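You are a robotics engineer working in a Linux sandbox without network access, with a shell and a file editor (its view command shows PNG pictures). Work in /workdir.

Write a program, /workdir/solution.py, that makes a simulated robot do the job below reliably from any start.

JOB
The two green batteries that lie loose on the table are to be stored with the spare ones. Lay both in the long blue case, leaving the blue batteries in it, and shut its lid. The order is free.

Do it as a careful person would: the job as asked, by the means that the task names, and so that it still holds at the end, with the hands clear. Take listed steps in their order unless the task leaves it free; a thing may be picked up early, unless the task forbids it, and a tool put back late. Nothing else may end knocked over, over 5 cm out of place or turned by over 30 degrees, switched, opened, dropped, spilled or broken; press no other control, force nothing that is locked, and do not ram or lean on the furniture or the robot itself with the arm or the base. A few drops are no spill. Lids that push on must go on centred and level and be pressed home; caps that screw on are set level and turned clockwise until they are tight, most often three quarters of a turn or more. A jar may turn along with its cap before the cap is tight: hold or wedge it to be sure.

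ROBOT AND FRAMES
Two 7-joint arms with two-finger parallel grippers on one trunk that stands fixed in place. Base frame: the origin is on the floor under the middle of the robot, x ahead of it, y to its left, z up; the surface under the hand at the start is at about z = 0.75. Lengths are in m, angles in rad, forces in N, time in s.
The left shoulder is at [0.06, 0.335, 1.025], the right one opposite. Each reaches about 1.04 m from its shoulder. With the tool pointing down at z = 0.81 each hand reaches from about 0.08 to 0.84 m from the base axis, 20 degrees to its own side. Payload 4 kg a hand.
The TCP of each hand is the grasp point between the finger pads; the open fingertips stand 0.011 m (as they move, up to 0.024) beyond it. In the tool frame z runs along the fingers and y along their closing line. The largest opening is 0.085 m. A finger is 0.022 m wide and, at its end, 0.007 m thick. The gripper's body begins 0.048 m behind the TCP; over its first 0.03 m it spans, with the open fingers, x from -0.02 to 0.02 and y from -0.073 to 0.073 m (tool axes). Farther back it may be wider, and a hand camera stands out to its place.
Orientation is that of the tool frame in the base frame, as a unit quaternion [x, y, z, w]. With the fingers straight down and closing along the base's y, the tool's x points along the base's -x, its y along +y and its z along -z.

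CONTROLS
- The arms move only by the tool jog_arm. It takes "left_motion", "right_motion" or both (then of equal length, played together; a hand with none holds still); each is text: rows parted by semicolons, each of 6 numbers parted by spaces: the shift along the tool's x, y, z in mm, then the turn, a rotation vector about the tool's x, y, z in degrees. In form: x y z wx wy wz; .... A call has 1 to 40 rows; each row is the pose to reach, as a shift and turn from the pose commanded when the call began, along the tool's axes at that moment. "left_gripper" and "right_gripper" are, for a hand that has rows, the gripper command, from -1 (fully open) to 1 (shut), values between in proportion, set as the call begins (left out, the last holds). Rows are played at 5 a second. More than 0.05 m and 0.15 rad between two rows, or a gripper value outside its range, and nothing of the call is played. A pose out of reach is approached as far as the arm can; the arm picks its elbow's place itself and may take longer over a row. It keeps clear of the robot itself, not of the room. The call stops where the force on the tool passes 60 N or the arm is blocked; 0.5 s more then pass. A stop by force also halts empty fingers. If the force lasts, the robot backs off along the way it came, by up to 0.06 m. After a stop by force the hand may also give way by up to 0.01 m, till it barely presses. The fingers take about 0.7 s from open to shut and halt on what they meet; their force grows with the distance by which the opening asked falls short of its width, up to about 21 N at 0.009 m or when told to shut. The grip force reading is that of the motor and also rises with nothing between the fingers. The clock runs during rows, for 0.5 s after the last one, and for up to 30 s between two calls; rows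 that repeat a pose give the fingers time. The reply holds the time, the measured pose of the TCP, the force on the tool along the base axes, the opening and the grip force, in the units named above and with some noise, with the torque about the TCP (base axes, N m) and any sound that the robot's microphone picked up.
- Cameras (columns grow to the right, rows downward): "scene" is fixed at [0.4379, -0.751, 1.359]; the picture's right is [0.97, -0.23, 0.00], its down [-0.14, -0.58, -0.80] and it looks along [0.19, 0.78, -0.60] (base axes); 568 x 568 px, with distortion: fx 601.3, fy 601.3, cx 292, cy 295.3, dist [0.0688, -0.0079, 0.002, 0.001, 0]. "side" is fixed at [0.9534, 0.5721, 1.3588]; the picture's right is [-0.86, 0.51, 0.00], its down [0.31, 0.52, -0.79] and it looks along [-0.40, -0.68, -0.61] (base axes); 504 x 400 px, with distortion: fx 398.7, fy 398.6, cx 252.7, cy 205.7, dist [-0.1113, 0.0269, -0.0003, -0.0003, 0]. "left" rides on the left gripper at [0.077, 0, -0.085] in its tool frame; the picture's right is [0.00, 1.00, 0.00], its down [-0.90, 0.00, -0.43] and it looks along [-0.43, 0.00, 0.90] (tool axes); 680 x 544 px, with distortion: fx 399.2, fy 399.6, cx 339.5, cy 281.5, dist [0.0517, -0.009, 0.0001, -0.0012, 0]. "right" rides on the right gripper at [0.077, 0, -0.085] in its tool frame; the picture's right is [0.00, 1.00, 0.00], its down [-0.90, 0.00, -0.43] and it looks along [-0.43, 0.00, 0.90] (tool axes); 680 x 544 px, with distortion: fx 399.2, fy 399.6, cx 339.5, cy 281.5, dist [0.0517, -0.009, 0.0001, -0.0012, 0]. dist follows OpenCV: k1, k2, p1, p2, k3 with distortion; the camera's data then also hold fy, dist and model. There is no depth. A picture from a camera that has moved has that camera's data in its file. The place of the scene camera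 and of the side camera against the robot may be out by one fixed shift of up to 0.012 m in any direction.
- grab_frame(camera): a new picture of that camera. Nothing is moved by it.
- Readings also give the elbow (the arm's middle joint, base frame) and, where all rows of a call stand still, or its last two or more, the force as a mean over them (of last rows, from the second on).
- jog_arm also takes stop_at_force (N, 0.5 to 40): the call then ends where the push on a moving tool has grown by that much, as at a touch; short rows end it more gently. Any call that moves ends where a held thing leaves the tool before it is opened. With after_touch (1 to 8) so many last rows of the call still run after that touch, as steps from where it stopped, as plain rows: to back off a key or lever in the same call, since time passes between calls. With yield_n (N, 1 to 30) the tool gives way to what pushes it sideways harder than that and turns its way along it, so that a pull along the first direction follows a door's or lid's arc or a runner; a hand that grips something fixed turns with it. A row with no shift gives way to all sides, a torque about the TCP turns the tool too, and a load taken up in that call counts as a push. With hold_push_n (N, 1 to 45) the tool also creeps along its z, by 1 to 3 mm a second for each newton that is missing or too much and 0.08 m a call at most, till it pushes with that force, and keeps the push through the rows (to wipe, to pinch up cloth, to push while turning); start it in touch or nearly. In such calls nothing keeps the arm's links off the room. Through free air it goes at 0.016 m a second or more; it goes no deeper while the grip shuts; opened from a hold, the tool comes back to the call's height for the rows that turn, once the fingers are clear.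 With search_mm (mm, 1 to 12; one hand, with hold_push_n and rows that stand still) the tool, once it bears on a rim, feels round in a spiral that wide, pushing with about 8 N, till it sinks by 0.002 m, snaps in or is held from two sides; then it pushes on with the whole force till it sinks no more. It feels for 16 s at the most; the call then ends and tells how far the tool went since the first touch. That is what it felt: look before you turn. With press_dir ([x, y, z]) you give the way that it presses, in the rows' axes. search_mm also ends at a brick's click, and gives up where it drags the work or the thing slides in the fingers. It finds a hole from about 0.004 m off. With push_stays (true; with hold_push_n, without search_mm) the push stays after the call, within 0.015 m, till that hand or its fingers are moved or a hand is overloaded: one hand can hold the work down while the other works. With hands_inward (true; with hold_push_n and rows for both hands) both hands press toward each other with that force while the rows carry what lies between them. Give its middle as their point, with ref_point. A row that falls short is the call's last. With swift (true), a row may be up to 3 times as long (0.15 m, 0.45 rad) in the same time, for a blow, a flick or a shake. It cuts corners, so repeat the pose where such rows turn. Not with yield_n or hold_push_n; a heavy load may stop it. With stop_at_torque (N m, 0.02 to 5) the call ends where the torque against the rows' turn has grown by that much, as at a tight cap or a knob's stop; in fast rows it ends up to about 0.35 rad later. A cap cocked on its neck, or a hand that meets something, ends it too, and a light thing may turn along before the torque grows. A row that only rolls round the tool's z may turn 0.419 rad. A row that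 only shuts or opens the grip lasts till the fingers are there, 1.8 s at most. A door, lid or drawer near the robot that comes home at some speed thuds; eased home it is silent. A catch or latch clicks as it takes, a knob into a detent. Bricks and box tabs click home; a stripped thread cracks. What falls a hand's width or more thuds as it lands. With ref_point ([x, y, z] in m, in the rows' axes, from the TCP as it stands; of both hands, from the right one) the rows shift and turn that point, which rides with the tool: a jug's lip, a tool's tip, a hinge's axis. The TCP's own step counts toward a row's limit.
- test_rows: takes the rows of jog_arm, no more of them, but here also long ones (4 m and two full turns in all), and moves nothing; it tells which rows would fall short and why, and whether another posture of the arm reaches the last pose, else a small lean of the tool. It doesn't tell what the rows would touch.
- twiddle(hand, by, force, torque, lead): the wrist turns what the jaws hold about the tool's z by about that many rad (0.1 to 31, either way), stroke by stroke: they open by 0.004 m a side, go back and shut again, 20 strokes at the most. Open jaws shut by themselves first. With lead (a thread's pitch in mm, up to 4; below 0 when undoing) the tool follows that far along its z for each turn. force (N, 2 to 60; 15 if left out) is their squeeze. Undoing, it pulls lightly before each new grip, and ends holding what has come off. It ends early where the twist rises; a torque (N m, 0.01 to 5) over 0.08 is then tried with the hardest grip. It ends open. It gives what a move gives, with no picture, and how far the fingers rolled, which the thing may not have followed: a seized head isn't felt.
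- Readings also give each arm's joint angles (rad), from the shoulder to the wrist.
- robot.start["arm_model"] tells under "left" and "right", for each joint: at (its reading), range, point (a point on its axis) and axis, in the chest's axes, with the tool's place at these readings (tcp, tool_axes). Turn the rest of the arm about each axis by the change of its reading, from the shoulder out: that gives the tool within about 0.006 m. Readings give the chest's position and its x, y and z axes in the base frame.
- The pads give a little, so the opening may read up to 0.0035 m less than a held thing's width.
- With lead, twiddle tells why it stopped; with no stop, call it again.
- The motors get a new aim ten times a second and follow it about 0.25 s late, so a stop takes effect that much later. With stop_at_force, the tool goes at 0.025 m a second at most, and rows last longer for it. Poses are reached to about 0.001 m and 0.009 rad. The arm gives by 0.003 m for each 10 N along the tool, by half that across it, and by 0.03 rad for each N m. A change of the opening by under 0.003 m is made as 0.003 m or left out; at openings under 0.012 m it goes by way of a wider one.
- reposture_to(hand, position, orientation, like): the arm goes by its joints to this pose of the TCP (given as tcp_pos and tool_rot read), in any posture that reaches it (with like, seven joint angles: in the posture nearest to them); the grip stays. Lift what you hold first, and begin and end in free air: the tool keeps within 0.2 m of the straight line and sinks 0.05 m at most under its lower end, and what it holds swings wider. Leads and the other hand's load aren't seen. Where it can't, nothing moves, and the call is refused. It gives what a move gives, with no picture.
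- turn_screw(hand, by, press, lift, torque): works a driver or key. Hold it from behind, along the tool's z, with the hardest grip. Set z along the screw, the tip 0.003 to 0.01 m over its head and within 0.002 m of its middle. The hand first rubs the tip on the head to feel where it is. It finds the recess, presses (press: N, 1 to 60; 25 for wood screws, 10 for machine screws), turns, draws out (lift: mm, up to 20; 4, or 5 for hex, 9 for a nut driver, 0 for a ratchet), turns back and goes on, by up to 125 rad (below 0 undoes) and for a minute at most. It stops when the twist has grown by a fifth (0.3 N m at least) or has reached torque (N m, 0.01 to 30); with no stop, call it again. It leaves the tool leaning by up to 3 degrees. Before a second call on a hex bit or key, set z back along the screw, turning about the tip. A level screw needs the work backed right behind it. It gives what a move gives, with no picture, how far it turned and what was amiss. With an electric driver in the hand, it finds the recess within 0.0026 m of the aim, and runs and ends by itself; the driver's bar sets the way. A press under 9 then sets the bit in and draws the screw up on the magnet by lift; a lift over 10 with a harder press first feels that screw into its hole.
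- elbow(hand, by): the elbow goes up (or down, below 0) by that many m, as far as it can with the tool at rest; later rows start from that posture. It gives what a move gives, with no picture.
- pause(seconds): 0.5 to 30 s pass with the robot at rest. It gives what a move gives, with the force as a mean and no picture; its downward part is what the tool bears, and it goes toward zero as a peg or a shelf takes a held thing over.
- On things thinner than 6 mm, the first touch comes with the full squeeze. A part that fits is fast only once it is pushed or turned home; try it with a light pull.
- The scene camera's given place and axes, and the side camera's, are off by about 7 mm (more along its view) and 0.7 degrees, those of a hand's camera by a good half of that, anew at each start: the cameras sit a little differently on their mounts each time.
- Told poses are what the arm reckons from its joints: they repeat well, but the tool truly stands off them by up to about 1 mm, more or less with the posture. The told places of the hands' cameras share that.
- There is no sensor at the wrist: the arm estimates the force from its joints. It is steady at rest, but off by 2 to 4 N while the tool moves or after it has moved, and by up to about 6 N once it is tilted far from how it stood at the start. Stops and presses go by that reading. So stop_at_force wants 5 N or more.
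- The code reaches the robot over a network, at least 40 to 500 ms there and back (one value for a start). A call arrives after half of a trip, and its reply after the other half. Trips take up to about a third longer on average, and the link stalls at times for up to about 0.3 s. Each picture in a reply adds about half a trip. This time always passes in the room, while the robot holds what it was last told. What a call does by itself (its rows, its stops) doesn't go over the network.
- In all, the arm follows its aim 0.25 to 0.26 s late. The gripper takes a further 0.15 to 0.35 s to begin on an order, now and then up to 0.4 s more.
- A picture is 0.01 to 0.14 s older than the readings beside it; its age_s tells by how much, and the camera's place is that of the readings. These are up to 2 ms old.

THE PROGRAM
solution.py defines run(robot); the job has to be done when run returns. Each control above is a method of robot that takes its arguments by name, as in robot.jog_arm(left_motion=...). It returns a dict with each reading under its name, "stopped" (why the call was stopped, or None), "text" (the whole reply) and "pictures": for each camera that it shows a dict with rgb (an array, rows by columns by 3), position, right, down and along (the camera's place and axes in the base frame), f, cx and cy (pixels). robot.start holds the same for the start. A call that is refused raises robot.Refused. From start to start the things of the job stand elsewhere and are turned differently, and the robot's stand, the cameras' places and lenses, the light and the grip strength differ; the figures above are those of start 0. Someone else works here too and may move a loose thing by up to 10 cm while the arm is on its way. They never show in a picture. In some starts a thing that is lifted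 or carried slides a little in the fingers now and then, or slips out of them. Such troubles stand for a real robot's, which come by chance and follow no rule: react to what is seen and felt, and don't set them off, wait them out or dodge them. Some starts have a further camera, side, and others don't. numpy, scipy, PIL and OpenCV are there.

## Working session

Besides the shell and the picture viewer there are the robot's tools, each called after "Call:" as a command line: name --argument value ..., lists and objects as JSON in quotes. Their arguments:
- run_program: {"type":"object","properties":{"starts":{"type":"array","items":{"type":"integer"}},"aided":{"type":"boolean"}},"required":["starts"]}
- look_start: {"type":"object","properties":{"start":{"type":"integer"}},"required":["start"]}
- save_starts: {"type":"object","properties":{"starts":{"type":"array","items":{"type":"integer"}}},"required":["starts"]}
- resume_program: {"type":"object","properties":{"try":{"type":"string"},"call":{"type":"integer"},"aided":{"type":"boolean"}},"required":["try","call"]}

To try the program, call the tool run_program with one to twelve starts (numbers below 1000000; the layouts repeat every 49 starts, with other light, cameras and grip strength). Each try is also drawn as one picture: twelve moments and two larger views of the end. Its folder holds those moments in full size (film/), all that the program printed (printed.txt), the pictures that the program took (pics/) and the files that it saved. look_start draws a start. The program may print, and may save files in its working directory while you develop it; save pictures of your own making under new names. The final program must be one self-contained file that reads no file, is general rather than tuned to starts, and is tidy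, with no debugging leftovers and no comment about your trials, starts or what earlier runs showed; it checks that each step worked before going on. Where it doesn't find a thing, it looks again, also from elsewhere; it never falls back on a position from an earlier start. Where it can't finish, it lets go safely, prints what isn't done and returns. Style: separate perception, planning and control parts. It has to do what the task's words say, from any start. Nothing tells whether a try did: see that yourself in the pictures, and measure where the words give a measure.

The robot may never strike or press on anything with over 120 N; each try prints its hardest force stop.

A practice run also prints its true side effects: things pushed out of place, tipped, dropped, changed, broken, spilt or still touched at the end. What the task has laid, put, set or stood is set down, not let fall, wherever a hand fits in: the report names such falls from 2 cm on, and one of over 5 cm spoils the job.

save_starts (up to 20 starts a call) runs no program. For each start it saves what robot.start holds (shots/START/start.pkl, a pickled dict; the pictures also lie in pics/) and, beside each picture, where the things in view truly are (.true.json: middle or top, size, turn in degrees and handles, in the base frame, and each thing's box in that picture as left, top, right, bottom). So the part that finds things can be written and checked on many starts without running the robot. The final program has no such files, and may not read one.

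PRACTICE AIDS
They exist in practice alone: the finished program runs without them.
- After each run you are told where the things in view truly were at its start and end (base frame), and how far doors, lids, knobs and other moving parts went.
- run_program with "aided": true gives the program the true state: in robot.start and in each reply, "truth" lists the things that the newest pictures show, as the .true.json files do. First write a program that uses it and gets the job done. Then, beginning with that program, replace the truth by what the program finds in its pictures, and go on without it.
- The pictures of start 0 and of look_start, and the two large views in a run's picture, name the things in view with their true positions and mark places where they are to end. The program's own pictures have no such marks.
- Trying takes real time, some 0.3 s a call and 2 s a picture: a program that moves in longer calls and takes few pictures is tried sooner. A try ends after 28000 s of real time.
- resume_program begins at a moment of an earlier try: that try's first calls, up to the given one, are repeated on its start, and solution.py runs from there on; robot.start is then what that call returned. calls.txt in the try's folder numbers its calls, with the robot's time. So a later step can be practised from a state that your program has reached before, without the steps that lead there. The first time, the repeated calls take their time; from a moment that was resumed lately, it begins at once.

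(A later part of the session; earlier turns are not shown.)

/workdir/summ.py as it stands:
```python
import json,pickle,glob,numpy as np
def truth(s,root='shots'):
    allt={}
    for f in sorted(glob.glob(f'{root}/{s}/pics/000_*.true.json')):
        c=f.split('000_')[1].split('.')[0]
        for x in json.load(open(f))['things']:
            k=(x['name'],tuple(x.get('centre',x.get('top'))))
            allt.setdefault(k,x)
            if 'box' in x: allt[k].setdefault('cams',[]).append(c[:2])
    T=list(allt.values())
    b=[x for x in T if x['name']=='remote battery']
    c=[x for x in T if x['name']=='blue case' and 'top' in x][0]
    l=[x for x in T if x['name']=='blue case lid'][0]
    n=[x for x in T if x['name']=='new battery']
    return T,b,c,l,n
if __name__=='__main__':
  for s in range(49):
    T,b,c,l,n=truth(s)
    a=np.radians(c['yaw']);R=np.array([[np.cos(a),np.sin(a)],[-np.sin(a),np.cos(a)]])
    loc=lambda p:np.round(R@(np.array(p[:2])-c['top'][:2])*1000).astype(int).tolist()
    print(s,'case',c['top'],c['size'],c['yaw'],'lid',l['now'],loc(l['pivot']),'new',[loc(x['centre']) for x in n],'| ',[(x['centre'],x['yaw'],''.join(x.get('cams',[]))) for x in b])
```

```bash
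cd /workdir && cat dev/p5_job.py; cat dev/tail.py
```

```text
# ======================================================================================
# The job
# ======================================================================================

BATTERIES = 2
MOST_STEPS, MOST_SEARCHES, MOST_WIDENINGS, MOST_PRESSES = 50, 2, 2, 3
SEARCH_SPOTS = [(0.72, -0.2), (0.72, 0.2), (0.9, 0.0), (0.5, 0.0),
                (0.88, -0.35), (0.88, 0.35), (0.55, -0.4), (0.55, 0.4)]


class Job:
    def __init__(self, robot):
        self.robot = robot
        self.hands = {name: Hand(robot, name) for name in ("left", "right")}
        self.world = World(TableMap())
        self.watch = None
        self.located = self.inspected = self.shut = False
        self.vain_searches = self.widenings = self.presses = self.new_plans = 0

    def run(self):
        try:
            views = {name: self.hands[name].view(picture) if name in self.hands else View(picture)
                     for name, picture in self.robot.start["pictures"].items()}
            self.spot_case(views)
            self.spot_batteries(views)
            for _ in range(MOST_STEPS):
                try:
                    self.step()
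                except (Fault, self.robot.Refused) as fault:
                    print(f"Looking again, as {fault}.")
                    self.inspected = False
                if self.shut or self.presses >= MOST_PRESSES or self.vain_searches > MOST_SEARCHES:
                    break
        finally:
            self.withdraw()
            self.report()

    def step(self):
        """Take the next step that the state of things calls for."""
        world = self.world
        if world.case is None:
            self.search(self.spot_case)
        elif self.carrier:
            self.lay_down(self.carrier)
        elif not self.inspected:
            self.inspect_case()
        elif len(world.stored) < BATTERIES and world.loose:
            self.fetch(world.loose[0])
        elif len(world.stored) < BATTERIES and self.vain_searches < MOST_SEARCHES:
            self.search(self.spot_batteries)
        else:
            self.shut_lid()

    @property
    def carrier(self):
        return next((hand for hand in self.hands.values() if hand.load), None)

    @property
    def arms(self):
        """The arms that may move: while a battery is held, only the arm that holds it."""
        return [hand.arm for hand in self.hands.values() if self.carrier in (None, hand)]

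    def use(self, arm):
        """The hand of this arm, once the other one is out of its way."""
        for hand in self.hands.values():
            if hand.arm is not arm:
                hand.park()
        return self.hands[arm.name]

    # ---- keeping track of things

    def fixed_view(self, camera):
        return View(self.robot.grab_frame(camera=camera)["pictures"][camera])

    def view_from(self, move):
        hand = self.use(move.arm)
        hand.travel(move, FULL_OPENING)
        return hand.look()

    def spot_case(self, views):
        """Find the case roughly, in pictures from afar."""
        case = self.world.case = find_case(list(views.values()))
        self.watch = CaseWatch(views["scene"], case) if case is not None and "scene" in views else None
        self.located = self.inspected = False
        return case is not None

    def spot_batteries(self, views):
        """Find the loose batteries roughly, in pictures from afar."""
        world = self.world
        for view in views.values():
            world.table.add(view)
        sightings = [(battery, match / np.linalg.norm(battery.centre - view.camera.position))
                     for view in views.values() for battery, match in find_batteries(view, world.case)
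                     if lies_in_the_open(view, battery)
                     and (world.case is None or not world.case.covers(battery.centre))]
        world.loose = [battery for battery, _ in distinct(sightings, 0.06)]
        return bool(world.loose)

    def search(self, spot):
        """Look over the table again, with the fixed cameras and then from one place after another."""
        for hand in self.hands.values():
            hand.park()
        if spot({name: self.fixed_view(name) for name in self.robot.start["pictures"] if name not in self.hands}):
            return
        for place in SEARCH_SPOTS:
            move = plan_view(self.arms, np.r_[place, TABLE_Z], TABLE_Z + 0.3)
            if move and spot({move.arm.name: self.view_from(move)}):
                return
        self.vain_searches += 1
        self.inspected = False

    def check_case_stands(self):
        """Make sure that nobody has moved the case, before a hand goes low beside it."""
        if self.watch is not None and self.watch.sees_a_move(self.fixed_view("scene"), self.world.case.lid):
            self.world.case = None
            raise Fault("the case seems to have been moved")

    def note_case(self, view, free_lid=False):
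        """Measure the case anew in a close picture; the change of its pose."""
        before = self.world.case
        self.world.case = track_case(view, before, free_lid)
        if self.world.case is None:
            raise Fault("the case is not where it was")
        self.located = True
        return self.world.case.frame @ before.frame.inverse()

    def note_batteries(self, view, over_case):
        """Take over what a close picture shows of loose batteries; those that it shows, if wanted over the case too."""
        world = self.world
        world.table.add(view)
        seen = []
        for battery, _ in find_batteries(view, world.case):
            if not world.case.covers(battery.centre):
                seen.append(battery)
            elif over_case:
                seen.append(as_it_rests(view, battery, world.case, world.spares))
        loose = [battery for battery in seen if not world.in_tray(battery)]
        world.loose = loose + [old for old in world.loose
                               if view.sample(view.wood, old.stretch(0.005, GREEN_LENGTH, 4, 0.003)).mean() < 0.7
                               and all(np.linalg.norm(old.centre - new.centre) > 0.05 for new in seen)]
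        return seen

    def note_load(self, hand):
        """Make sure that the battery is still held, and see how it lies in the fingers; the picture."""
        if not hand.holds(hand.load.transfer.grip):
            hand.load = None
            raise Fault("the battery has slipped out of the fingers")
        view = hand.look()
        hand.load.battery = find_held(view, hand.pose, hand.load.battery)
        return view

    def inspect_case(self):
        """Look into the case from close by: where it stands, how far it is open and what lies in it."""
        world = self.world
        before = world.case.frame
        move = plan_view(self.arms, before.position, case=world.case)
        if move is None:
            raise Fault("no hand can look into the case")
        view = self.view_from(move)
        self.note_case(view, free_lid=True)
        self.inspected = before.gap(world.case.frame)[0] < 0.03
        if self.inspected and world.case.lid > 60 * DEG:
            world.spares = find_spares(view, world.case) or world.spares
            world.stored = [battery.carried_by(world.case.frame.inverse())
                            for battery in self.note_batteries(view, over_case=True) if world.in_tray(battery)]

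    # ---- moving things

    def corrected(self, move, change):
        """The move after a change of its target, or None for a new plan; each new plan in a row allows more."""
        move = move.carried_by(change, 0.005 + 0.002 * self.new_plans)
        self.new_plans += move is None
        return move

    def home_in(self, move, measure, opening=None, low_way=None):
        """Go to just above the goal of a move and follow the changes measured on the way; None for a new plan."""
        hand = self.use(move.arm)
        if low_way:
            hand.thread(low_way)
        else:
            hand.travel(move, opening)
            move = self.corrected(move, measure(move))
            if move is None:
                return None
            hand.follow(move.path[:1])
            hand.thread(move.path[1:2])
        hand.way_back = move.path[:1]
        move = self.corrected(move, measure(move))
        if move is not None:
            self.new_plans = 0
        return move

    def fetch(self, battery):
        """Take a loose battery up, or first open the lid wider if the way into the case is narrow."""
        world = self.world
        self.check_case_stands()
        can_widen = world.case.lid < LID_WIDE - 6 * DEG and self.widenings < MOST_WIDENINGS
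        transfer = plan_transfer(self.arms, world, battery, EASY_LAYING_COST if can_widen else np.inf)
        if transfer is not None:
            self.take_up(battery, transfer)
        elif can_widen:
            self.widen_lid()
        else:
            world.loose.remove(battery)
            raise Fault("no hand can bring that battery into the case")

    def take_up(self, battery, transfer):
        """Take a battery up, unless a closer look calls for a new plan."""
        world, hand, grip = self.world, self.hands[transfer.pick.arm.name], transfer.grip
        confirmed = []

        def measure(move):
            nonlocal battery
            before = battery
            confirmed.extend(self.note_batteries(hand.look(), world.case.covers(before.centre)))
            world.loose.sort(key=lambda other: np.linalg.norm(other.centre - before.centre))
            if not world.loose or world.loose[0] not in confirmed:
                world.loose = [other for other in world.loose if other is not before]
                raise Fault("the battery is not where it was")
            battery = world.loose[0]
            return battery.change_from(before)

        move = self.home_in(transfer.pick, measure, transfer.pick.opening)
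        if move is None:
            return
        if hand.touch_down(move) > 0.004:
            raise Fault("the fingers met something on their way down")
        hand.grip(0.0)
        if not hand.holds(grip):
            hand.grip(move.opening)
            raise Fault("the fingers did not close on the battery")
        world.loose.remove(battery)
        hand.load = Load(replace(transfer, pick=move), grip.held().pointing(battery.axis @ hand.pose.axes))

    def lay_down(self, hand):
        """Lay the held battery in the case, or else on a bare place of the table."""
        world, load = self.world, hand.load
        hand.back_out(keep=1)
        self.note_load(hand)
        plan = partial(plan_laying, hand.arm, load.transfer.grip, load.battery, world)
        move = plan(places_in_case(world), load.transfer.laying_limit)
        into_case = move is not None
        move = move or plan(places_on_table(world)) or plan(places_on_table(world), longest_drop=BATTERY_LENGTH)
        if move is None:
            self.put_back(hand)
            raise Fault("there is no place to lay the battery")

        def measure(move):
            before = load.battery
            view = self.note_load(hand)
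            x, y, z = move.path[-1].axes @ (before.centre - load.battery.centre)
            slide = Pose(np.array([x, y, max(z, 0.0)]))
            return slide @ self.note_case(view) if into_case else slide

        self.check_case_stands()
        ways = plan_low_ways(move, hand.commanded, load.battery.surface_points(), world) if self.located else []
        onward = move.path[::-1] + [hand.arm.raised(move.path[0], TRANSIT_Z)]
        low_way = next((way for way in ways if hand.can_follow(way + onward)), None)
        move = self.home_in(move, measure, low_way=low_way)
        if move is None:
            return
        if hand.touch_down(move) > min(0.007 + 0.005 * load.misses, LONGEST_DROP):
            load.misses += 1
            raise Fault("the battery met something on its way down")
        hand.release(move.opening)
        if into_case:
            self.inspected = False
        else:
            world.loose.insert(0, load.battery.carried_by(move.path[-1]))
        hand.back_out()

    def put_back(self, hand):
        """Set the held battery down where it was taken up."""
        pick = hand.load.transfer.pick
        hand.travel(pick)
        hand.thread(pick.path[1:2])
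        hand.touch_down(pick)
        hand.release(pick.opening)
        hand.back_out()

    def reach_lid(self, angle):
        """Bring shut fingers next to the lid; the hand, and the arc by which it pushes the lid to this angle."""
        for _ in range(4):
            move = plan_push(self.arms, self.world, angle)
            if move is None:
                break
            hand = self.hands[move.arm.name]
            move = self.home_in(move, lambda _: self.note_case(hand.look()), 0.0)
            if move is not None:
                self.inspected = False
                hand.touch_down(move)
                hand.way_back = move.path[::-1]
                return hand, lid_arc(self.world.case, move.path[-1], angle)
        raise Fault("no hand can reach the lid")

    def widen_lid(self):
        self.widenings += 1
        hand, arc = self.reach_lid(LID_WIDE)
        hand.jog(arc, step=0.004, stop_at_force=10)
        hand.back_out()

    def shut_lid(self):
        """Push the lid down and press it, harder at each try, till its catch clicks."""
        hand, arc = self.reach_lid(0.0)
        hand.way_back, hand.clicked = [], False
        hand.jog(arc[:-1], step=0.005, stop_at_force=10)
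        hand.jog([arc[-1].shifted(-(0.004 + 0.003 * self.presses) * Z)], step=0.0015,
                 stop_at_force=12 + 8 * self.presses)
        self.shut = hand.clicked
        self.presses += 1
        hand.rise(HOVER_Z)

    def withdraw(self):
        """Let go of what is held, and take both hands away."""
        for hand in sorted(self.hands.values(), key=lambda hand: hand.load is None):
            with suppress(Fault, self.robot.Refused):
                if hand.load:
                    self.put_back(hand)
                hand.park()

    def report(self):
        missing = BATTERIES - len(self.world.stored)
        if missing > 0:
            print(f"Not done: {missing} of the green batteries could not be seen to lie in the case.")
        if not self.shut:
            print("Not done: the lid has not clicked shut.")
        if self.shut and missing <= 0:
            print("Done: both green batteries lie in the case and its lid is shut.")


def run(robot):
    Job(robot).run()


# ---- development logging (not part of the final program)
import pickle as _pk, time as _time, traceback as _tb
_SH = []
_LOG = []
_print = print
def print(*a):
    t = ' '.join(map(str, a)); _LOG.append(t)
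    if not t.startswith((' ', 'STEP')): _print(t)
_PLAIN = run


class _Proxy:
    def __init__(s, robot):
        s.r = robot; s.start = robot.start; s.Refused = robot.Refused; s.n = 0; s.last = robot.start

    def __getattr__(s, name):
        def call(**kw):
            s.n += 1
            try:
                r = getattr(s.r, name)(**kw)
            except Exception as e:
                print(f'  #{s.n} {name} REFUSED {e}'); raise
            if name == 'grab_frame':
                _SH.append((kw['camera'], r['pictures'][kw['camera']], r.get('truth'), s.last.get(kw['camera'] + '_grip_width')))
                t = ' '.join(f"{x['name'][:6]}{x.get('centre', x.get('top'))}y{x.get('yaw', x.get('now'))}" for x in r.get('truth') or [] if x['name'].startswith(('remote battery', 'blue case')) and 'top' not in x and x.get('centre', [0])[0] < 1.05)
                print(f'  #{s.n} shot {len(_SH) - 1} {kw["camera"]} {t}')
            elif name == 'test_rows':
                print(f'  #{s.n} test_rows', r['text'][:200])
            else:
                s.last = r
                h = kw.get('hand') or ('left' if 'left_motion' in kw else 'right')
                extra = {k: v for k, v in r.items() if not (k.startswith(('left_', 'right_', 'chest')) or 'allow' in k or k in ('t', 'text', 'truth', 'pictures', 'stopped'))}
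                print(f"  #{s.n} t{r['t']} {name[:4]} {h[0]} {r[h + '_tcp_pos']} F{r[h + '_force']} w{r[h + '_grip_width']} q{np.round(r[h + '_joint angles'], 1).tolist()} {r['stopped'] or ''} {extra or ''}")
            return r
        return call


def _wrap(name, show):
    f = globals()[name]
    def g(*a, **k):
        t0 = _time.process_time(); r = f(*a, **k); print(f' {name}: {show(r, *a)} ({_time.process_time() - t0:.1f}s)'); return r
    globals()[name] = g


def _mv(m):
    return m and f"{m.arm.name} cost {m.cost:.1f} goal {m.path[-1].position.round(4)} tilt {np.degrees(np.arccos(-m.path[-1].axes[2, 2])):.0f} reach {m.arm.reach(m.path[-1].axes, m.path[-1].position):.3f}"


def _bt(b):
    return f"{b.centre.round(4)} y{bearing(b.axis) / DEG:.0f}"


def _cs(c):
    return c and f"{c.x:.4f} {c.y:.4f} y{c.yaw / DEG:.1f} lid {c.lid / DEG:.1f}"


_wrap('plan_transfer', lambda r, *a: r and f"pitch {r.grip.pitch / DEG:.0f} ends {r.grip.by_ends} over {r.grip.overhang} limit {r.laying_limit:.1f} {_mv(r.pick)}")
_wrap('plan_push', lambda r, *a: _mv(r))
_wrap('find_batteries', lambda r, *a: [f"{_bt(b)} m{m:.2f}" for b, m in r])
_wrap('find_held', lambda r, v, tool, e: f"{(r.centre * 1000).round(1)} {r.axis.round(2)} world {_bt(r.carried_by(tool))}")
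_wrap('find_case', lambda r, *a: _cs(r))
_st = Job.step
def _step(self):
    print(f'STEP stored {len(self.world.stored)} loose {[_bt(b) for b in self.world.loose]} inspected {self.inspected} carrier {self.carrier and self.carrier.name}'); return _st(self)
Job.step = _step
_nc = Job.note_case
def _note_case(self, view, *a, **k):
    r = _nc(self, view, *a, **k); print(' note_case', _cs(self.world.case), f'm{case_match(view, self.world.case, True):.2f}'); return r
Job.note_case = _note_case
_hi = Job.home_in
def _home_in(self, move, *a, **k):
    print(' home_in', _mv(move), 'LOW' if k.get('low_way') else 'HIGHCARRY' if 'low_way' in k else ''); return _hi(self, move, *a, **k)
Job.home_in = _home_in
_sm = CaseWatch.sees_a_move
def _sees(self, view, lid):
    print(f' watch {self._stray(view, lid):.3f} usual {self.usual:.3f}'); return _sm(self, view, lid)
CaseWatch.sees_a_move = _sees


def run(robot):
    try:
        _PLAIN(_Proxy(robot))
    except Exception:
        print(_tb.format_exc())
    _pk.dump(_SH, open('shots.pkl', 'wb'))
    _pk.dump(robot.start, open('start.pkl', 'wb'))
    print(' cpu', _time.process_time())
    open('log.txt', 'w').write('\n'.join(_LOG) + '\n')
```

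Call:
run_program --starts '[28,29,30,32,33,34,35,37,38,39,40,41]' --aided true

```text
start 28: the program ran to its end; ended at 160 s after 86 calls; force stops 0; side effects: none; picture: runs/014_start28/film.png
truly, at the start (base frame, m): remote battery middle [0.685, -0.145, 0.757], turned 96.0 degrees; blue case top [0.614, 0.051, 0.754], turned 73.0 degrees; remote battery middle [0.615, 0.212, 0.757], turned 137.0 degrees; blue case lid middle [0.58, 0.062, 0.809], turned to 79.9 degrees (shut 0.0, open 95.0); new battery middle [0.599, -0.011, 0.761], turned 72.0 degrees; new battery middle [0.614, -0.018, 0.761], turned 75.0 degrees; new battery middle [0.585, -0.001, 0.761], turned -103.0 degrees; blue case middle [0.614, 0.051, 0.76], turned 73.0 degrees
truly, at the end (base frame, m): remote battery middle [0.605, 0.087, 0.761], turned 72.0 degrees; blue case top [0.614, 0.051, 0.754], turned 73.0 degrees; remote battery middle [0.637, 0.074, 0.761], turned 73.0 degrees; blue case lid middle [0.615, 0.051, 0.775], turned to -0.0 degrees (shut 0.0, open 95.0)
truly, parts that move: blue case lid turns from 0 (shut) to 95 (open) degrees: 79.9 at the start, -0 to 92.4 on the way, -0 at the end; pink case lid turns from 0 (shut) to 95 (open) degrees: -0 at the start, -0 to -0 on the way, -0 at the end; tester cradle spring slides from 0 (shut) to 6 (open) mm: -0 at the start, -0 to -0 on the way, -0 at the end; test button slides from 0 (shut) to 3 (open) mm: -0 at the start, -0 to -0 on the way, -0 at the end
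Done: both green batteries lie in the case and its lid is shut.

start 29: the program ran to its end; ended at 146 s after 89 calls; force stops 0; side effects: none; picture: runs/014_start29/film.png
truly, at the start (base frame, m): remote battery middle [0.664, -0.091, 0.757], turned -23.0 degrees; blue case top [0.812, 0.02, 0.754], turned -37.0 degrees; remote battery middle [0.543, 0.209, 0.757], turned 22.0 degrees; blue case lid middle [0.834, 0.049, 0.809], turned to 79.9 degrees (shut 0.0, open 95.0)
truly, at the end (base frame, m): remote battery middle [0.842, 0.013, 0.761], turned -36.0 degrees; blue case top [0.813, 0.019, 0.754], turned -37.0 degrees; remote battery middle [0.825, -0.006, 0.761], turned -36.0 degrees; blue case lid middle [0.812, 0.019, 0.775], turned to -0.0 degrees (shut 0.0, open 95.0)
truly, parts that move: blue case lid turns from 0 (shut) to 95 (open) degrees: 79.9 at the start, -0 to 79.9 on the way, -0 at the end; pink case lid turns from 0 (shut) to 95 (open) degrees: -0 at the start, -0 to -0 on the way, -0 at the end; tester cradle spring slides from 0 (shut) to 6 (open) mm: -0 at the start, -0 to -0 on the way, -0 at the end; test button slides from 0 (shut) to 3 (open) mm: -0 at the start, -0 to -0 on the way, -0 at the end
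Done: both green batteries lie in the case and its lid is shut.

start 30: the program ran to its end; ended at 138 s after 73 calls; force stops 0; side effects: none; picture: runs/014_start30/film.png
truly, at the start (base frame, m): remote battery middle [0.641, -0.186, 0.757], turned 6.0 degrees; blue case top [0.732, 0.083, 0.754], turned -81.0 degrees; remote battery middle [0.717, 0.233, 0.757], turned -109.0 degrees; blue case lid middle [0.768, 0.089, 0.809], turned to 79.9 degrees (shut 0.0, open 95.0); new battery middle [0.701, 0.145, 0.761], turned -79.0 degrees; new battery middle [0.718, 0.145, 0.761], turned -82.0 degrees; new battery middle [0.735, 0.142, 0.761], turned 103.0 degrees
truly, at the end (base frame, m): remote battery middle [0.72, 0.055, 0.761], turned 99.0 degrees; blue case top [0.732, 0.083, 0.754], turned -81.0 degrees; remote battery middle [0.75, 0.061, 0.761], turned -81.0 degrees; blue case lid middle [0.731, 0.083, 0.775], turned to -0.0 degrees (shut 0.0, open 95.0)
truly, parts that move: blue case lid turns from 0 (shut) to 95 (open) degrees: 79.9 at the start, -0 to 79.9 on the way, -0 at the end; pink case lid turns from 0 (shut) to 95 (open) degrees: -0 at the start, -0 to -0 on the way, -0 at the end
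Done: both green batteries lie in the case and its lid is shut.

start 32: the program ran to its end; ended at 195 s after 88 calls; force stops 0; side effects: none; picture: runs/014_start32/film.png
truly, at the start (base frame, m): remote battery middle [0.683, -0.24, 0.757], turned -128.0 degrees; blue case top [0.584, 0.11, 0.754], turned -174.0 degrees; remote battery middle [0.782, 0.332, 0.757], turned -3.0 degrees; blue case lid middle [0.588, 0.074, 0.809], turned to 79.9 degrees (shut 0.0, open 95.0); new battery middle [0.647, 0.137, 0.761], turned -172.0 degrees; blue case middle [0.584, 0.11, 0.76], turned -174.0 degrees; new battery middle [0.647, 0.121, 0.761], turned -175.0 degrees; new battery middle [0.643, 0.103, 0.761], turned 10.0 degrees; plush bee middle [0.867, 0.517, 0.778]; remote control middle [0.762, 0.64, 0.763], turned -86.0 degrees; forward button middle [0.796, 0.65, 0.777], slid to -0.0 (shut 0.0, open 0.002)
truly, at the end (base frame, m): remote battery middle [0.563, 0.104, 0.761], turned 111.0 degrees; blue case top [0.584, 0.11, 0.754], turned -174.0 degrees; remote battery middle [0.523, 0.102, 0.761], turned -84.0 degrees; blue case lid middle [0.584, 0.111, 0.775], turned to -0.0 degrees (shut 0.0, open 95.0)
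truly, parts that move: blue case lid turns from 0 (shut) to 95 (open) degrees: 79.9 at the start, -0 to 79.9 on the way, -0 at the end; forward button slides from 0 (shut) to 2 (open) mm: -0 at the start, -0 to -0 on the way, -0 at the end; pink case lid turns from 0 (shut) to 95 (open) degrees: -0 at the start, -0 to -0 on the way, -0 at the end; clear case lid turns from 0 (shut) to 95 (open) degrees: -0 at the start, -0 to -0 on the way, -0 at the end; test button slides from 0 (shut) to 3 (open) mm: -0 at the start, -0 to -0 on the way, -0 at the end; tester cradle spring slides from 0 (shut) to 6 (open) mm: -0 at the start, -0 to -0 on the way, -0 at the end
Done: both green batteries lie in the case and its lid is shut.

start 33: the program ran to its end; ended at 176 s after 84 calls; force stops 0; side effects: none; picture: runs/014_start33/film.png
truly, at the start (base frame, m): remote battery middle [0.855, -0.086, 0.757], turned 112.0 degrees; blue case top [0.68, -0.022, 0.754], turned -125.0 degrees; remote battery middle [0.788, 0.331, 0.757], turned 76.0 degrees; blue case lid middle [0.71, -0.043, 0.809], turned to 79.9 degrees (shut 0.0, open 95.0); new battery middle [0.702, 0.044, 0.761], turned -123.0 degrees; new battery middle [0.713, 0.033, 0.761], turned -126.0 degrees; new battery middle [0.724, 0.018, 0.761], turned 59.0 degrees; blue case middle [0.68, -0.022, 0.76], turned -125.0 degrees
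truly, at the end (base frame, m): remote battery middle [0.648, -0.042, 0.761], turned 55.0 degrees; blue case top [0.68, -0.022, 0.754], turned -125.0 degrees; remote battery middle [0.67, -0.058, 0.761], turned -124.0 degrees; blue case lid middle [0.679, -0.021, 0.775], turned to -0.0 degrees (shut 0.0, open 95.0)
truly, parts that move: blue case lid turns from 0 (shut) to 95 (open) degrees: 79.9 at the start, -0 to 79.9 on the way, -0 at the end; pink case lid turns from 0 (shut) to 95 (open) degrees: -0 at the start, -0 to -0 on the way, -0 at the end; reverse button slides from 0 (shut) to 2 (open) mm: -0 at the start, -0 to -0 on the way, -0 at the end; forward button slides from 0 (shut) to 2 (open) mm: -0 at the start, -0 to -0 on the way, -0 at the end
Done: both green batteries lie in the case and its lid is shut.

start 34: the program ran to its end; ended at 160 s after 82 calls; force stops 0; side effects: none; picture: runs/014_start34/film.png
truly, at the start (base frame, m): remote battery middle [0.804, -0.249, 0.757], turned -125.0 degrees; blue case top [0.646, -0.188, 0.754], turned 176.0 degrees; remote battery middle [0.691, 0.225, 0.757], turned -137.0 degrees; blue case lid middle [0.643, -0.224, 0.809], turned to 79.9 degrees (shut 0.0, open 95.0); blue case middle [0.646, -0.188, 0.76], turned 176.0 degrees; new battery middle [0.703, -0.205, 0.761], turned 0.0 degrees; new battery middle [0.71, -0.189, 0.761], turned 175.0 degrees; new battery middle [0.713, -0.173, 0.761], turned 178.0 degrees
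truly, at the end (base frame, m): remote battery middle [0.588, -0.185, 0.761], turned 86.0 degrees; blue case top [0.646, -0.188, 0.754], turned 176.0 degrees; remote battery middle [0.635, -0.188, 0.761], turned 86.0 degrees; blue case lid middle [0.646, -0.187, 0.775], turned to -0.0 degrees (shut 0.0, open 95.0)
truly, parts that move: blue case lid turns from 0 (shut) to 95 (open) degrees: 79.9 at the start, -0 to 79.9 on the way, -0 at the end; pink case lid turns from 0 (shut) to 95 (open) degrees: -0 at the start, -0 to -0 on the way, -0 at the end
Done: both green batteries lie in the case and its lid is shut.

start 35: the program ran to its end; ended at 141 s after 85 calls; force stops 0; side effects: none; picture: runs/014_start35/film.png
truly, at the start (base frame, m): remote battery middle [0.711, -0.196, 0.757], turned 92.0 degrees; blue case top [0.784, -0.062, 0.754], turned -149.0 degrees; remote battery middle [0.672, 0.247, 0.757], turned -113.0 degrees; blue case lid middle [0.802, -0.093, 0.809], turned to 79.9 degrees (shut 0.0, open 95.0); blue case middle [0.784, -0.062, 0.76], turned -149.0 degrees; new battery middle [0.83, -0.011, 0.761], turned -147.0 degrees; new battery middle [0.837, -0.026, 0.761], turned -150.0 degrees
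truly, at the end (base frame, m): remote battery middle [0.734, -0.094, 0.761], turned -59.0 degrees; blue case top [0.784, -0.062, 0.754], turned -149.0 degrees; remote battery middle [0.771, -0.071, 0.761], turned 136.0 degrees; blue case lid middle [0.784, -0.061, 0.775], turned to -0.0 degrees (shut 0.0, open 95.0)
truly, parts that move: blue case lid turns from 0 (shut) to 95 (open) degrees: 79.9 at the start, -0 to 79.9 on the way, -0 at the end; pink case lid turns from 0 (shut) to 95 (open) degrees: -0 at the start, -0 to -0 on the way, -0 at the end
Done: both green batteries lie in the case and its lid is shut.

start 37: the program ran to its end; ended at 223 s after 111 calls; force stops 0; side effects: none; picture: runs/014_start37/film.png
truly, at the start (base frame, m): remote battery middle [0.599, -0.088, 0.757], turned 166.0 degrees; blue case top [0.58, -0.197, 0.754], turned -6.0 degrees; remote battery middle [0.693, 0.359, 0.757], turned -103.0 degrees; blue case lid middle [0.584, -0.161, 0.809], turned to 79.9 degrees (shut 0.0, open 95.0); new battery middle [0.512, -0.21, 0.761], turned -4.0 degrees; new battery middle [0.516, -0.194, 0.761], turned -7.0 degrees; new battery middle [0.524, -0.178, 0.761], turned 178.0 degrees; blue case middle [0.58, -0.197, 0.76], turned -6.0 degrees
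truly, at the end (base frame, m): remote battery middle [0.619, -0.213, 0.761], turned -6.0 degrees; blue case top [0.58, -0.197, 0.754], turned -6.0 degrees; remote battery middle [0.622, -0.185, 0.761], turned -5.0 degrees; blue case lid middle [0.58, -0.198, 0.775], turned to -0.0 degrees (shut 0.0, open 95.0); new battery middle [0.512, -0.21, 0.761], turned -4.0 degrees; new battery middle [0.516, -0.194, 0.761], turned -7.0 degrees
truly, parts that move: blue case lid turns from 0 (shut) to 95 (open) degrees: 79.9 at the start, -0 to 79.9 on the way, -0 at the end
Done: both green batteries lie in the case and its lid is shut.

start 38: the program ran to its end; ended at 139 s after 73 calls; force stops 0; side effects: none; picture: runs/014_start38/film.png
truly, at the start (base frame, m): remote battery middle [0.702, -0.28, 0.757], turned 127.0 degrees; blue case top [0.611, -0.145, 0.754], turned 89.0 degrees; remote battery middle [0.588, 0.025, 0.757], turned -91.0 degrees; blue case lid middle [0.575, -0.144, 0.809], turned to 79.9 degrees (shut 0.0, open 95.0); new battery middle [0.597, -0.203, 0.761], turned -87.0 degrees; new battery middle [0.614, -0.209, 0.761], turned 88.0 degrees; new battery middle [0.63, -0.212, 0.761], turned 91.0 degrees; blue case middle [0.611, -0.145, 0.76], turned 89.0 degrees
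truly, at the end (base frame, m): remote battery middle [0.611, -0.131, 0.761], turned 14.0 degrees; blue case top [0.612, -0.145, 0.754], turned 89.0 degrees; remote battery middle [0.612, -0.086, 0.761], turned 179.0 degrees; blue case lid middle [0.613, -0.145, 0.775], turned to -0.0 degrees (shut 0.0, open 95.0)
truly, parts that move: blue case lid turns from 0 (shut) to 95 (open) degrees: 79.9 at the start, -0 to 79.9 on the way, -0 at the end; pink case lid turns from 0 (shut) to 95 (open) degrees: -0 at the start, -0 to -0 on the way, -0 at the end
Done: both green batteries lie in the case and its lid is shut.

start 39: the program ran to its end; ended at 222 s after 120 calls; force stops 0; side effects: none; picture: runs/014_start39/film.png
truly, at the start (base frame, m): remote battery middle [0.673, 0.032, 0.757], turned 89.0 degrees; blue case top [0.765, -0.162, 0.754], turned 35.0 degrees; remote battery middle [0.827, 0.204, 0.757], turned -20.0 degrees; blue case lid middle [0.744, -0.132, 0.809], turned to 79.9 degrees (shut 0.0, open 95.0); new battery middle [0.715, -0.202, 0.761], turned 34.0 degrees; new battery middle [0.71, -0.185, 0.761], turned -141.0 degrees; new battery middle [0.722, -0.216, 0.761], turned 37.0 degrees; blue case middle [0.765, -0.162, 0.76], turned 35.0 degrees
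truly, at the end (base frame, m): remote battery middle [0.793, -0.161, 0.761], turned 34.0 degrees; blue case top [0.765, -0.162, 0.754], turned 35.0 degrees; remote battery middle [0.776, -0.137, 0.761], turned -145.0 degrees; blue case lid middle [0.766, -0.163, 0.775], turned to -0.0 degrees (shut 0.0, open 95.0)
truly, parts that move: blue case lid turns from 0 (shut) to 95 (open) degrees: 79.9 at the start, -0 to 89.8 on the way, -0 at the end; pink case lid turns from 0 (shut) to 95 (open) degrees: -0 at the start, -0 to -0 on the way, -0 at the end; reverse button slides from 0 (shut) to 2 (open) mm: -0 at the start, -0 to -0 on the way, -0 at the end; forward button slides from 0 (shut) to 2 (open) mm: -0 at the start, -0 to -0 on the way, -0 at the end
Done: both green batteries lie in the case and its lid is shut.

start 40: the program ran to its end; ended at 183 s after 105 calls; force stops 0; side effects: none; picture: runs/014_start40/film.png
truly, at the start (base frame, m): remote battery middle [0.928, -0.196, 0.757], turned -51.0 degrees; blue case top [0.789, -0.038, 0.754], turned -46.0 degrees; remote battery middle [0.837, 0.409, 0.757], turned -25.0 degrees; blue case lid middle [0.815, -0.013, 0.809], turned to 79.9 degrees (shut 0.0, open 95.0); new battery middle [0.729, -0.004, 0.761], turned -44.0 degrees; new battery middle [0.742, 0.005, 0.761], turned -47.0 degrees; new battery middle [0.758, 0.013, 0.761], turned 138.0 degrees; blue case middle [0.789, -0.038, 0.76], turned -46.0 degrees
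truly, at the end (base frame, m): remote battery middle [0.794, -0.066, 0.761], turned -46.0 degrees; blue case top [0.789, -0.038, 0.754], turned -46.0 degrees; remote battery middle [0.813, -0.046, 0.761], turned -45.0 degrees; blue case lid middle [0.789, -0.039, 0.775], turned to -0.0 degrees (shut 0.0, open 95.0)
truly, parts that move: blue case lid turns from 0 (shut) to 95 (open) degrees: 79.9 at the start, -0 to 79.9 on the way, -0 at the end; pink case lid turns from 0 (shut) to 95 (open) degrees: -0 at the start, -0 to -0 on the way, -0 at the end; test button slides from 0 (shut) to 3 (open) mm: -0 at the start, -0 to -0 on the way, -0 at the end; tester cradle spring slides from 0 (shut) to 6 (open) mm: -0 at the start, -0 to -0 on the way, -0 at the end; tester needle turns from -50 (shut) to 50 (open) degrees: -50 at the start, -50 to -50 on the way, -50 at the end; clear case lid turns from 0 (shut) to 95 (open) degrees: -0 at the start, -0 to -0 on the way, -0 at the end
Done: both green batteries lie in the case and its lid is shut.

start 41: the program ran to its end; ended at 190 s after 82 calls; force stops 0; side effects: none; picture: runs/014_start41/film.png
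truly, at the start (base frame, m): remote battery middle [0.737, -0.312, 0.757], turned -122.0 degrees; blue case top [0.641, 0.078, 0.754], turned -161.0 degrees; remote battery middle [0.797, 0.006, 0.757], turned -103.0 degrees; blue case lid middle [0.653, 0.044, 0.809], turned to 79.9 degrees (shut 0.0, open 95.0); blue case middle [0.641, 0.078, 0.76], turned -161.0 degrees; new battery middle [0.697, 0.118, 0.761], turned -159.0 degrees; new battery middle [0.7, 0.103, 0.761], turned -162.0 degrees; new battery middle [0.7, 0.085, 0.761], turned 23.0 degrees
truly, at the end (base frame, m): remote battery middle [0.61, 0.06, 0.761], turned -161.0 degrees; blue case top [0.641, 0.078, 0.754], turned -161.0 degrees; remote battery middle [0.605, 0.08, 0.761], turned -160.0 degrees; blue case lid middle [0.641, 0.079, 0.775], turned to -0.0 degrees (shut 0.0, open 95.0)
truly, parts that move: blue case lid turns from 0 (shut) to 95 (open) degrees: 79.9 at the start, -0 to 79.9 on the way, -0 at the end; tester cradle spring slides from 0 (shut) to 6 (open) mm: -0 at the start, -0 to -0 on the way, -0 at the end; test button slides from 0 (shut) to 3 (open) mm: -0 at the start, -0 to -0 on the way, -0 at the end
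Done: both green batteries lie in the case and its lid is shut.
```

```bash
cd /workdir && grep -c HIGHCARRY runs/014*/log.txt; grep -c " LOW" runs/014*/log.txt; grep -h "Looking" runs/014*/log.txt; grep -H "cpu" runs/014*/log.txt; grep -H "watch" runs/014*/log.txt | awk '{print $1,$3,$5}' | sort -k2 -n | tail -5; cat t_plan.py
```

```text
runs/014_start28/log.txt:0
runs/014_start29/log.txt:0
runs/014_start30/log.txt:0
runs/014_start32/log.txt:2
runs/014_start33/log.txt:1
runs/014_start34/log.txt:1
runs/014_start35/log.txt:1
runs/014_start37/log.txt:3
runs/014_start38/log.txt:0
runs/014_start39/log.txt:0
runs/014_start40/log.txt:0
runs/014_start41/log.txt:2
runs/014_start28/log.txt:2
runs/014_start29/log.txt:3
runs/014_start30/log.txt:2
runs/014_start32/log.txt:0
runs/014_start33/log.txt:1
runs/014_start34/log.txt:1
runs/014_start35/log.txt:1
runs/014_start37/log.txt:0
runs/014_start38/log.txt:2
runs/014_start39/log.txt:3
runs/014_start40/log.txt:3
runs/014_start41/log.txt:0
runs/014_start28/log.txt: cpu 14.415758791
runs/014_start29/log.txt: cpu 6.340401428
runs/014_start30/log.txt: cpu 6.36465507
runs/014_start32/log.txt: cpu 12.502445549
runs/014_start33/log.txt: cpu 5.849688349
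runs/014_start34/log.txt: cpu 8.4142557
runs/014_start35/log.txt: cpu 6.750966239
runs/014_start37/log.txt: cpu 15.441829606
runs/014_start38/log.txt: cpu 7.704343313
runs/014_start39/log.txt: cpu 30.80230549
runs/014_start40/log.txt: cpu 9.776564887
runs/014_start41/log.txt: cpu 15.400251658
runs/014_start40/log.txt: 0.039 0.036
runs/014_start40/log.txt: 0.039 0.036
runs/014_start40/log.txt: 0.039 0.036
runs/014_start40/log.txt: 0.040 0.036
runs/014_start40/log.txt: 0.045 0.036
import sys,pickle,time,numpy as np
src=''.join(open(f'dev/{f}.py').read() for f in('p1_geometry','p2_perception','p3_planning'))
exec(src)
from summ import truth
def world_of(s):
    d=pickle.load(open(f'shots/{s}/start.pkl','rb'));T,b,c,l,n=truth(s)
    arms=[Arm(d,h) for h in('left','right')]
    tm=TableMap()
    for k,p in d['pictures'].items():
        if k!='side': tm.add(View(p))
    w=World(tm,Case(*c['top'][:2],c['yaw']*DEG),[Box.spanning((-0.094,-0.03,0.004),(-0.030,0.023,0.018))],[],[Battery(np.array(x['centre']),heading(x['yaw']*DEG)) for x in b])
    near=w.case.covers(tm.cells,0.12)&~w.case.covers(tm.cells,0.01)
    tm.bare|=near.astype(np.uint8); tm.add(View(d['pictures']['scene']))
    return arms,w
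def desc(m):
    g=m.path[-1]
    return f"{m.arm.name[0]} c{m.cost:.1f} t{np.degrees(np.arccos(-g.axes[2,2])):.0f}"
def sim(arms,w):
    out=[];ok=True;st=dict(carries=0,low=0,end=0,relay=0,opened=0,cpu=0,length=0,turn=0)
    for it in range(5):
        if not w.loose: break
        b=w.loose[0];t0=time.time();tr=plan_transfer(arms,w,b,EASY_LAYING_COST if w.case.lid<87*DEG else np.inf)
        if tr is None:
            if w.case.lid<87*DEG:
                p=plan_push(arms,w,LID_WIDE);out.append('OPEN '+(desc(p) if p else 'NONE'));st['opened']+=1
                if p: w.case.lid=92*DEG
            tr=plan_transfer(arms,w,b)
        if tr is None: out.append('NO TRANSFER');ok=False;break
        w.loose.remove(b);held=tr.grip.held();arm=tr.pick.arm
        lay=plan_laying(arm,tr.grip,held,w,places_in_case(w),tr.laying_limit); direct=lay is not None
        lay=lay or plan_laying(arm,tr.grip,held,w,places_on_table(w))
        if lay is None: out.append('NO LAY');ok=False;break
        q=arm.solve(tr.pick.path[1],tr.pick.posture);t1=time.time()
        way=plan_carry(lay,tr.pick.path[1],q,held.surface_points(),w);dt=time.time()-t1
        st['carries']+=1;st['low']+=way is not None;st['end']+=tr.grip.by_ends;st['relay']+=not direct;st['cpu']+=dt
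        txt='HIGH'
        if way:
            P=[tr.pick.path[1]]+way;L=np.sum([a.gap(c) for a,c in zip(P,P[1:])],axis=0);txt=f'low{len(way)} {L[0]:.2f}m {L[1]/DEG:.0f}d';st['length']+=L[0];st['turn']+=L[1]
        nb=held.carried_by(lay.path[-1]);loc=nb.carried_by(w.case.frame.inverse())
        drop=(nb.centre[2]-TABLE_Z-0.007-0.004*direct)*1000
        out.append(f"{'E' if tr.grip.by_ends else 'S'}{tr.grip.pitch/DEG:.0f}{'+' if tr.grip.overhang else ''} [{desc(tr.pick)}] {'' if direct else 'RELAY'}[{desc(lay)}] {np.round(loc.centre[:2]*1000).astype(int)} y{np.degrees(bearing(loc.axis))%180:.0f} d{drop:.0f} {txt} {dt:.1f}s")
        if direct: w.stored.append(Battery(np.r_[loc.centre[:2],0.011],heading(bearing(loc.axis))))
        else: w.loose.insert(0,Battery(np.r_[nb.centre[:2],0.757],heading(bearing(nb.axis))))
    p=plan_push(arms,w,0);out.append('push '+(desc(p) if p else 'NONE'))
    return ok and not w.loose and p is not None,out,st
def one(s):
    arms,w=world_of(s%49)
    if s>=49: w.loose.reverse()
    return (s,)+sim(arms,w)
if __name__=='__main__':
    from multiprocessing import Pool
    from collections import Counter
    for a in sys.argv[3:]: exec(a)
    tot=Counter()
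    with Pool() as pool:
        for s,ok,out,st in pool.imap(one,eval(sys.argv[1])):
            tot.update(st)
            if sys.argv[2]=='all' or not ok or (sys.argv[2]=='high' and 'HIGH' in ''.join(out)): print(s,'OK' if ok else 'FAIL',' | '.join(out),flush=True)
    print(dict(tot))
```

View /workdir/runs/014_start37/film.png

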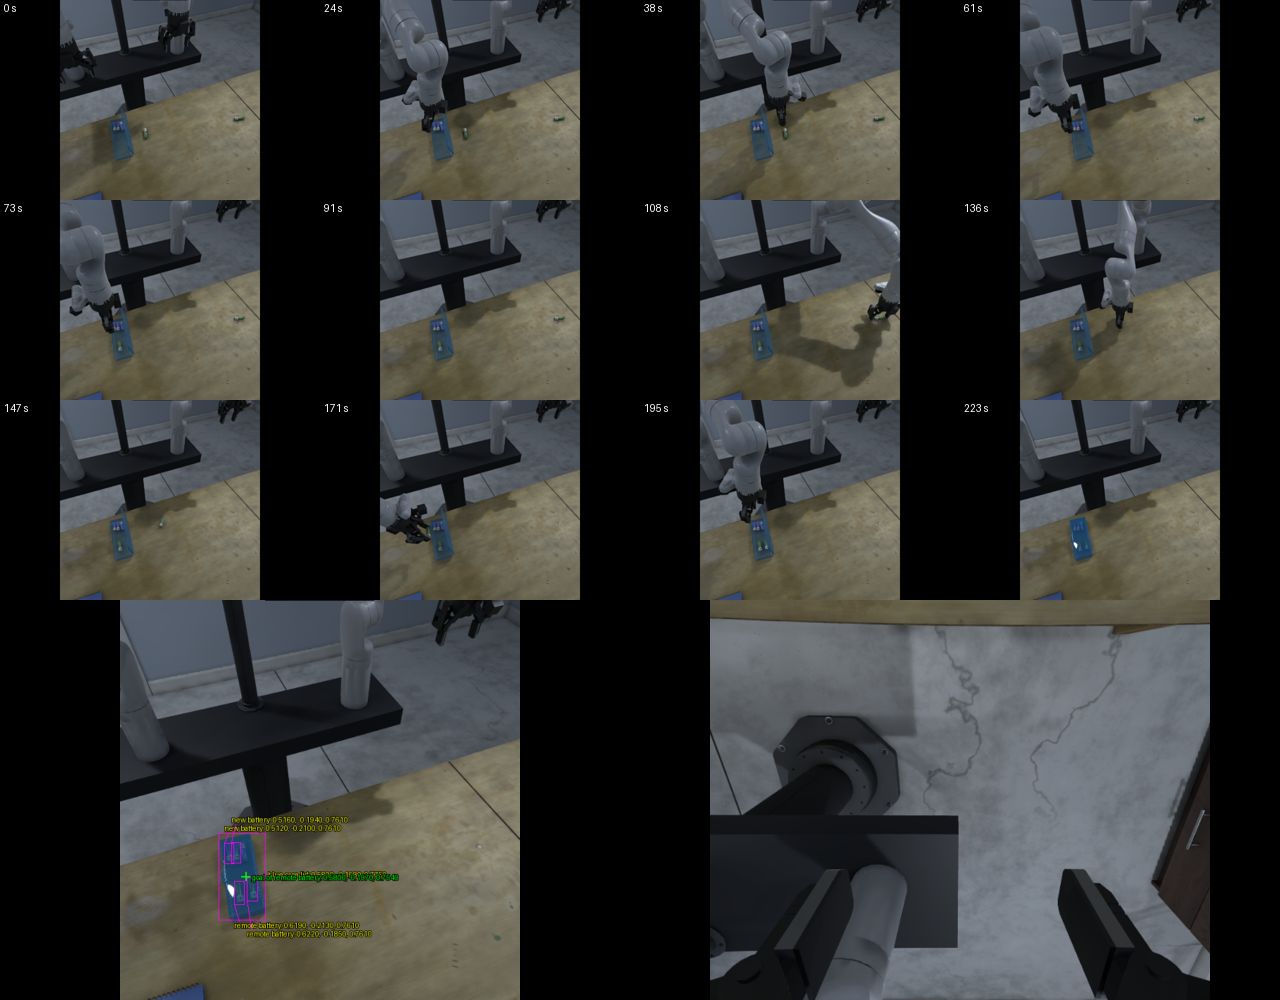

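```bash
cd /workdir && for s in 32 33 34 35 37 41; do echo == $s; grep -E "plan_transfer|test_rows|HIGHCARRY|note_case" runs/014_start$s/log.txt | grep -B4 HIGHCARRY | cut -c1-330; done
```

```text
== 32
  #19 test_rows left hand would fall short: row 4, 5, 6, 7, 8, 9, 10, 11, 12 (row 4: joint 7 at its end (1 is at the shoulder); short by 0.002 m and 0.07 rad; another posture of the arm reaches the last pose)
  #20 test_rows left hand would fall short: row 3, 4, 5, 6, 7, 8, 9 (row 3: joint 7 at its end (1 is at the shoulder); short by 0.001 m and 0.349 rad; another posture of the arm reaches the last pose)
  #21 test_rows left hand would fall short: row 9, 10, 11, 12, 13, 14, 15, 16, 17, 18 (row 9: joint 7 at its end (1 is at the shoulder); short by 0.0 m and 2.147 rad; another posture of the arm reaches the last pose)
  #22 test_rows left hand would fall short: row 7, 8, 9, 10, 11, 12, 13, 14 (row 7: joint 7 at its end (1 is at the shoulder); short by 0.0 m and 2.147 rad; another posture of the arm reaches the last pose)
 home_in left cost 0.8 goal [0.5232 0.108  0.7828] tilt 9 reach 0.493 HIGHCARRY
--
 note_case 0.5842 0.1099 y185.9 lid 79.2 m0.97
 note_case 0.5837 0.1104 y185.9 lid 79.0 m0.99
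 plan_transfer: pitch -10 ends False over 0.0 limit 4.5 right cost 0.5 goal [ 0.7045 -0.2647  0.7772] tilt 10 reach 0.615 (3.0s)
 plan_transfer: pitch -10 ends False over 0.0 limit 4.5 right cost 0.5 goal [ 0.6794 -0.2428  0.7772] tilt 10 reach 0.592 (3.0s)
 home_in right cost 1.6 goal [0.5627 0.1113 0.7822] tilt 10 reach 0.692 HIGHCARRY
== 33
  #47 test_rows left hand would fall short: row 3, 4, 5, 6, 7, 8, 9, 10, 11, 12, 13, 14 (row 3: joint 7 at its end (1 is at the shoulder); short by 0.0 m and 0.227 rad; another posture of the arm reaches the last pos
  #48 test_rows left hand would fall short: row 2, 3, 4, 5, 6, 7, 8, 9, 10 (row 2: joint 7 at its end (1 is at the shoulder); short by 0.094 m and 0.367 rad; another posture of the arm reaches the last pose)
  #49 test_rows left hand would fall short: row 8, 9, 10, 11, 12, 13, 14 (row 8: joint 7 at its end (1 is at the shoulder); short by 0.0 m and 2.391 rad; another posture of the arm reaches the last pose)
  #50 test_rows left hand would fall short: row 8, 9, 10, 11, 12 (row 8: joint 7 at its end (1 is at the shoulder); short by 0.043 m and 2.496 rad; another posture of the arm reaches the last pose)
 home_in left cost 1.6 goal [ 0.6636 -0.0535  0.7784] tilt 30 reach 0.561 HIGHCARRY
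== 34
 note_case 0.6458 -0.1885 y176.0 lid 79.4 m0.99
 plan_transfer: pitch 30 ends False over 0.013 limit 4.3 right cost 1.8 goal [ 0.7913 -0.2695  0.7779] tilt 30 reach 0.650 (1.0s)
 plan_transfer: pitch 39 ends False over 0.0 limit 4.6 right cost 2.1 goal [ 0.7999 -0.2565  0.7771] tilt 39 reach 0.672 (1.0s)
 home_in right cost 1.6 goal [ 0.5865 -0.1759  0.7818] tilt 39 reach 0.643 HIGHCARRY
== 35
  #19 test_rows right hand would fall short: row 6, 7, 8, 9, 10, 11, 12, 13 (row 6: joint 7 at its end (1 is at the shoulder); short by 0.002 m and 0.157 rad; another posture of the arm reaches the last pose)
  #20 test_rows right hand would fall short: row 5, 6, 7, 8, 9, 10 (row 5: joint 7 at its end (1 is at the shoulder); short by 0.046 m and 0.419 rad; another posture of the arm reaches the last pose)
  #21 test_rows right hand would fall short: row 8, 9, 10, 11, 12, 13, 14, 15 (row 8: joint 7 at its end (1 is at the shoulder); short by 0.002 m and 0.995 rad; another posture of the arm reaches the last pose)
  #22 test_rows right hand would fall short: row 7, 8, 9, 10, 11 (row 7: joint 7 at its end (1 is at the shoulder); short by 0.013 m and 0.803 rad; another posture of the arm reaches the last pose)
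 home_in right cost 1.0 goal [ 0.7287 -0.093   0.7831] tilt 13 reach 0.652 HIGHCARRY
== 37
 note_case 0.5805 -0.1977 y353.7 lid 79.2 m1.00
 plan_transfer: pitch 0 ends True over 0.0 limit 3.9 right cost 0.0 goal [ 0.5982 -0.0911  0.7723] tilt 0 reach 0.592 (1.1s)
 plan_transfer: pitch 0 ends True over 0.0 limit 3.9 right cost 0.0 goal [ 0.5977 -0.0869  0.7723] tilt 0 reach 0.593 (1.1s)
 home_in right cost 0.9 goal [ 0.6185 -0.218   0.7769] tilt 0 reach 0.573 HIGHCARRY
--
  #53 test_rows left hand would fall short: row 5, 6, 7, 8, 9, 10, 11, 12 (row 5: joint 7 at its end (1 is at the shoulder); short by 0.0 m and 0.297 rad; another posture of the arm reaches the last pose)
  #54 test_rows left hand would fall short: row 3, 4, 5, 6, 7, 8, 9 (row 3: joint 7 at its end (1 is at the shoulder); short by 0.0 m and 0.227 rad; another posture of the arm reaches the last pose)
  #55 test_rows left hand would fall short: row 9, 10, 11, 12, 13, 14, 15, 16, 17, 18 (row 9: joint 7 at its end (1 is at the shoulder); short by 0.0 m and 2.112 rad; another posture of the arm reaches the last pose)
  #56 test_rows left hand would fall short: row 7, 8, 9, 10, 11, 12, 13, 14 (row 7: joint 7 at its end (1 is at the shoulder); short by 0.0 m and 2.112 rad; another posture of the arm reaches the last pose)
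 home_in left cost 0.0 goal [ 0.57   -0.      0.7727] tilt 0 reach 0.610 HIGHCARRY
 plan_transfer: pitch 15 ends True over 0.0 limit 4.7 right cost 0.1 goal [ 0.5677 -0.004   0.7751] tilt 15 reach 0.536 (3.0s)
 home_in right cost 1.8 goal [ 0.6207 -0.1962  0.7784] tilt 30 reach 0.544 HIGHCARRY
== 41
 note_case 0.6410 0.0789 y199.3 lid 79.7 m0.99
 plan_transfer: pitch 28 ends True over 0.0 limit 3.7 left cost 0.4 goal [0.7932 0.0084 0.775 ] tilt 28 reach 0.659 (0.7s)
 home_in left cost 0.7 goal [0.6022 0.0809 0.7803] tilt 10 reach 0.564 HIGHCARRY
--
 note_case 0.6430 0.0794 y199.6 lid 79.7 m0.99
 note_case 0.6408 0.0789 y199.3 lid 79.7 m0.99
 plan_transfer: pitch 54 ends True over 0.0 limit 4.5 left cost 1.4 goal [ 0.7245 -0.3062  0.7725] tilt 54 reach 0.683 (4.5s)
 plan_transfer: pitch 54 ends True over 0.0 limit 4.5 left cost 1.5 goal [ 0.7292 -0.3075  0.7725] tilt 54 reach 0.687 (4.4s)
 home_in left cost 1.4 goal [0.6086 0.0617 0.779 ] tilt 30 reach 0.513 HIGHCARRY
```

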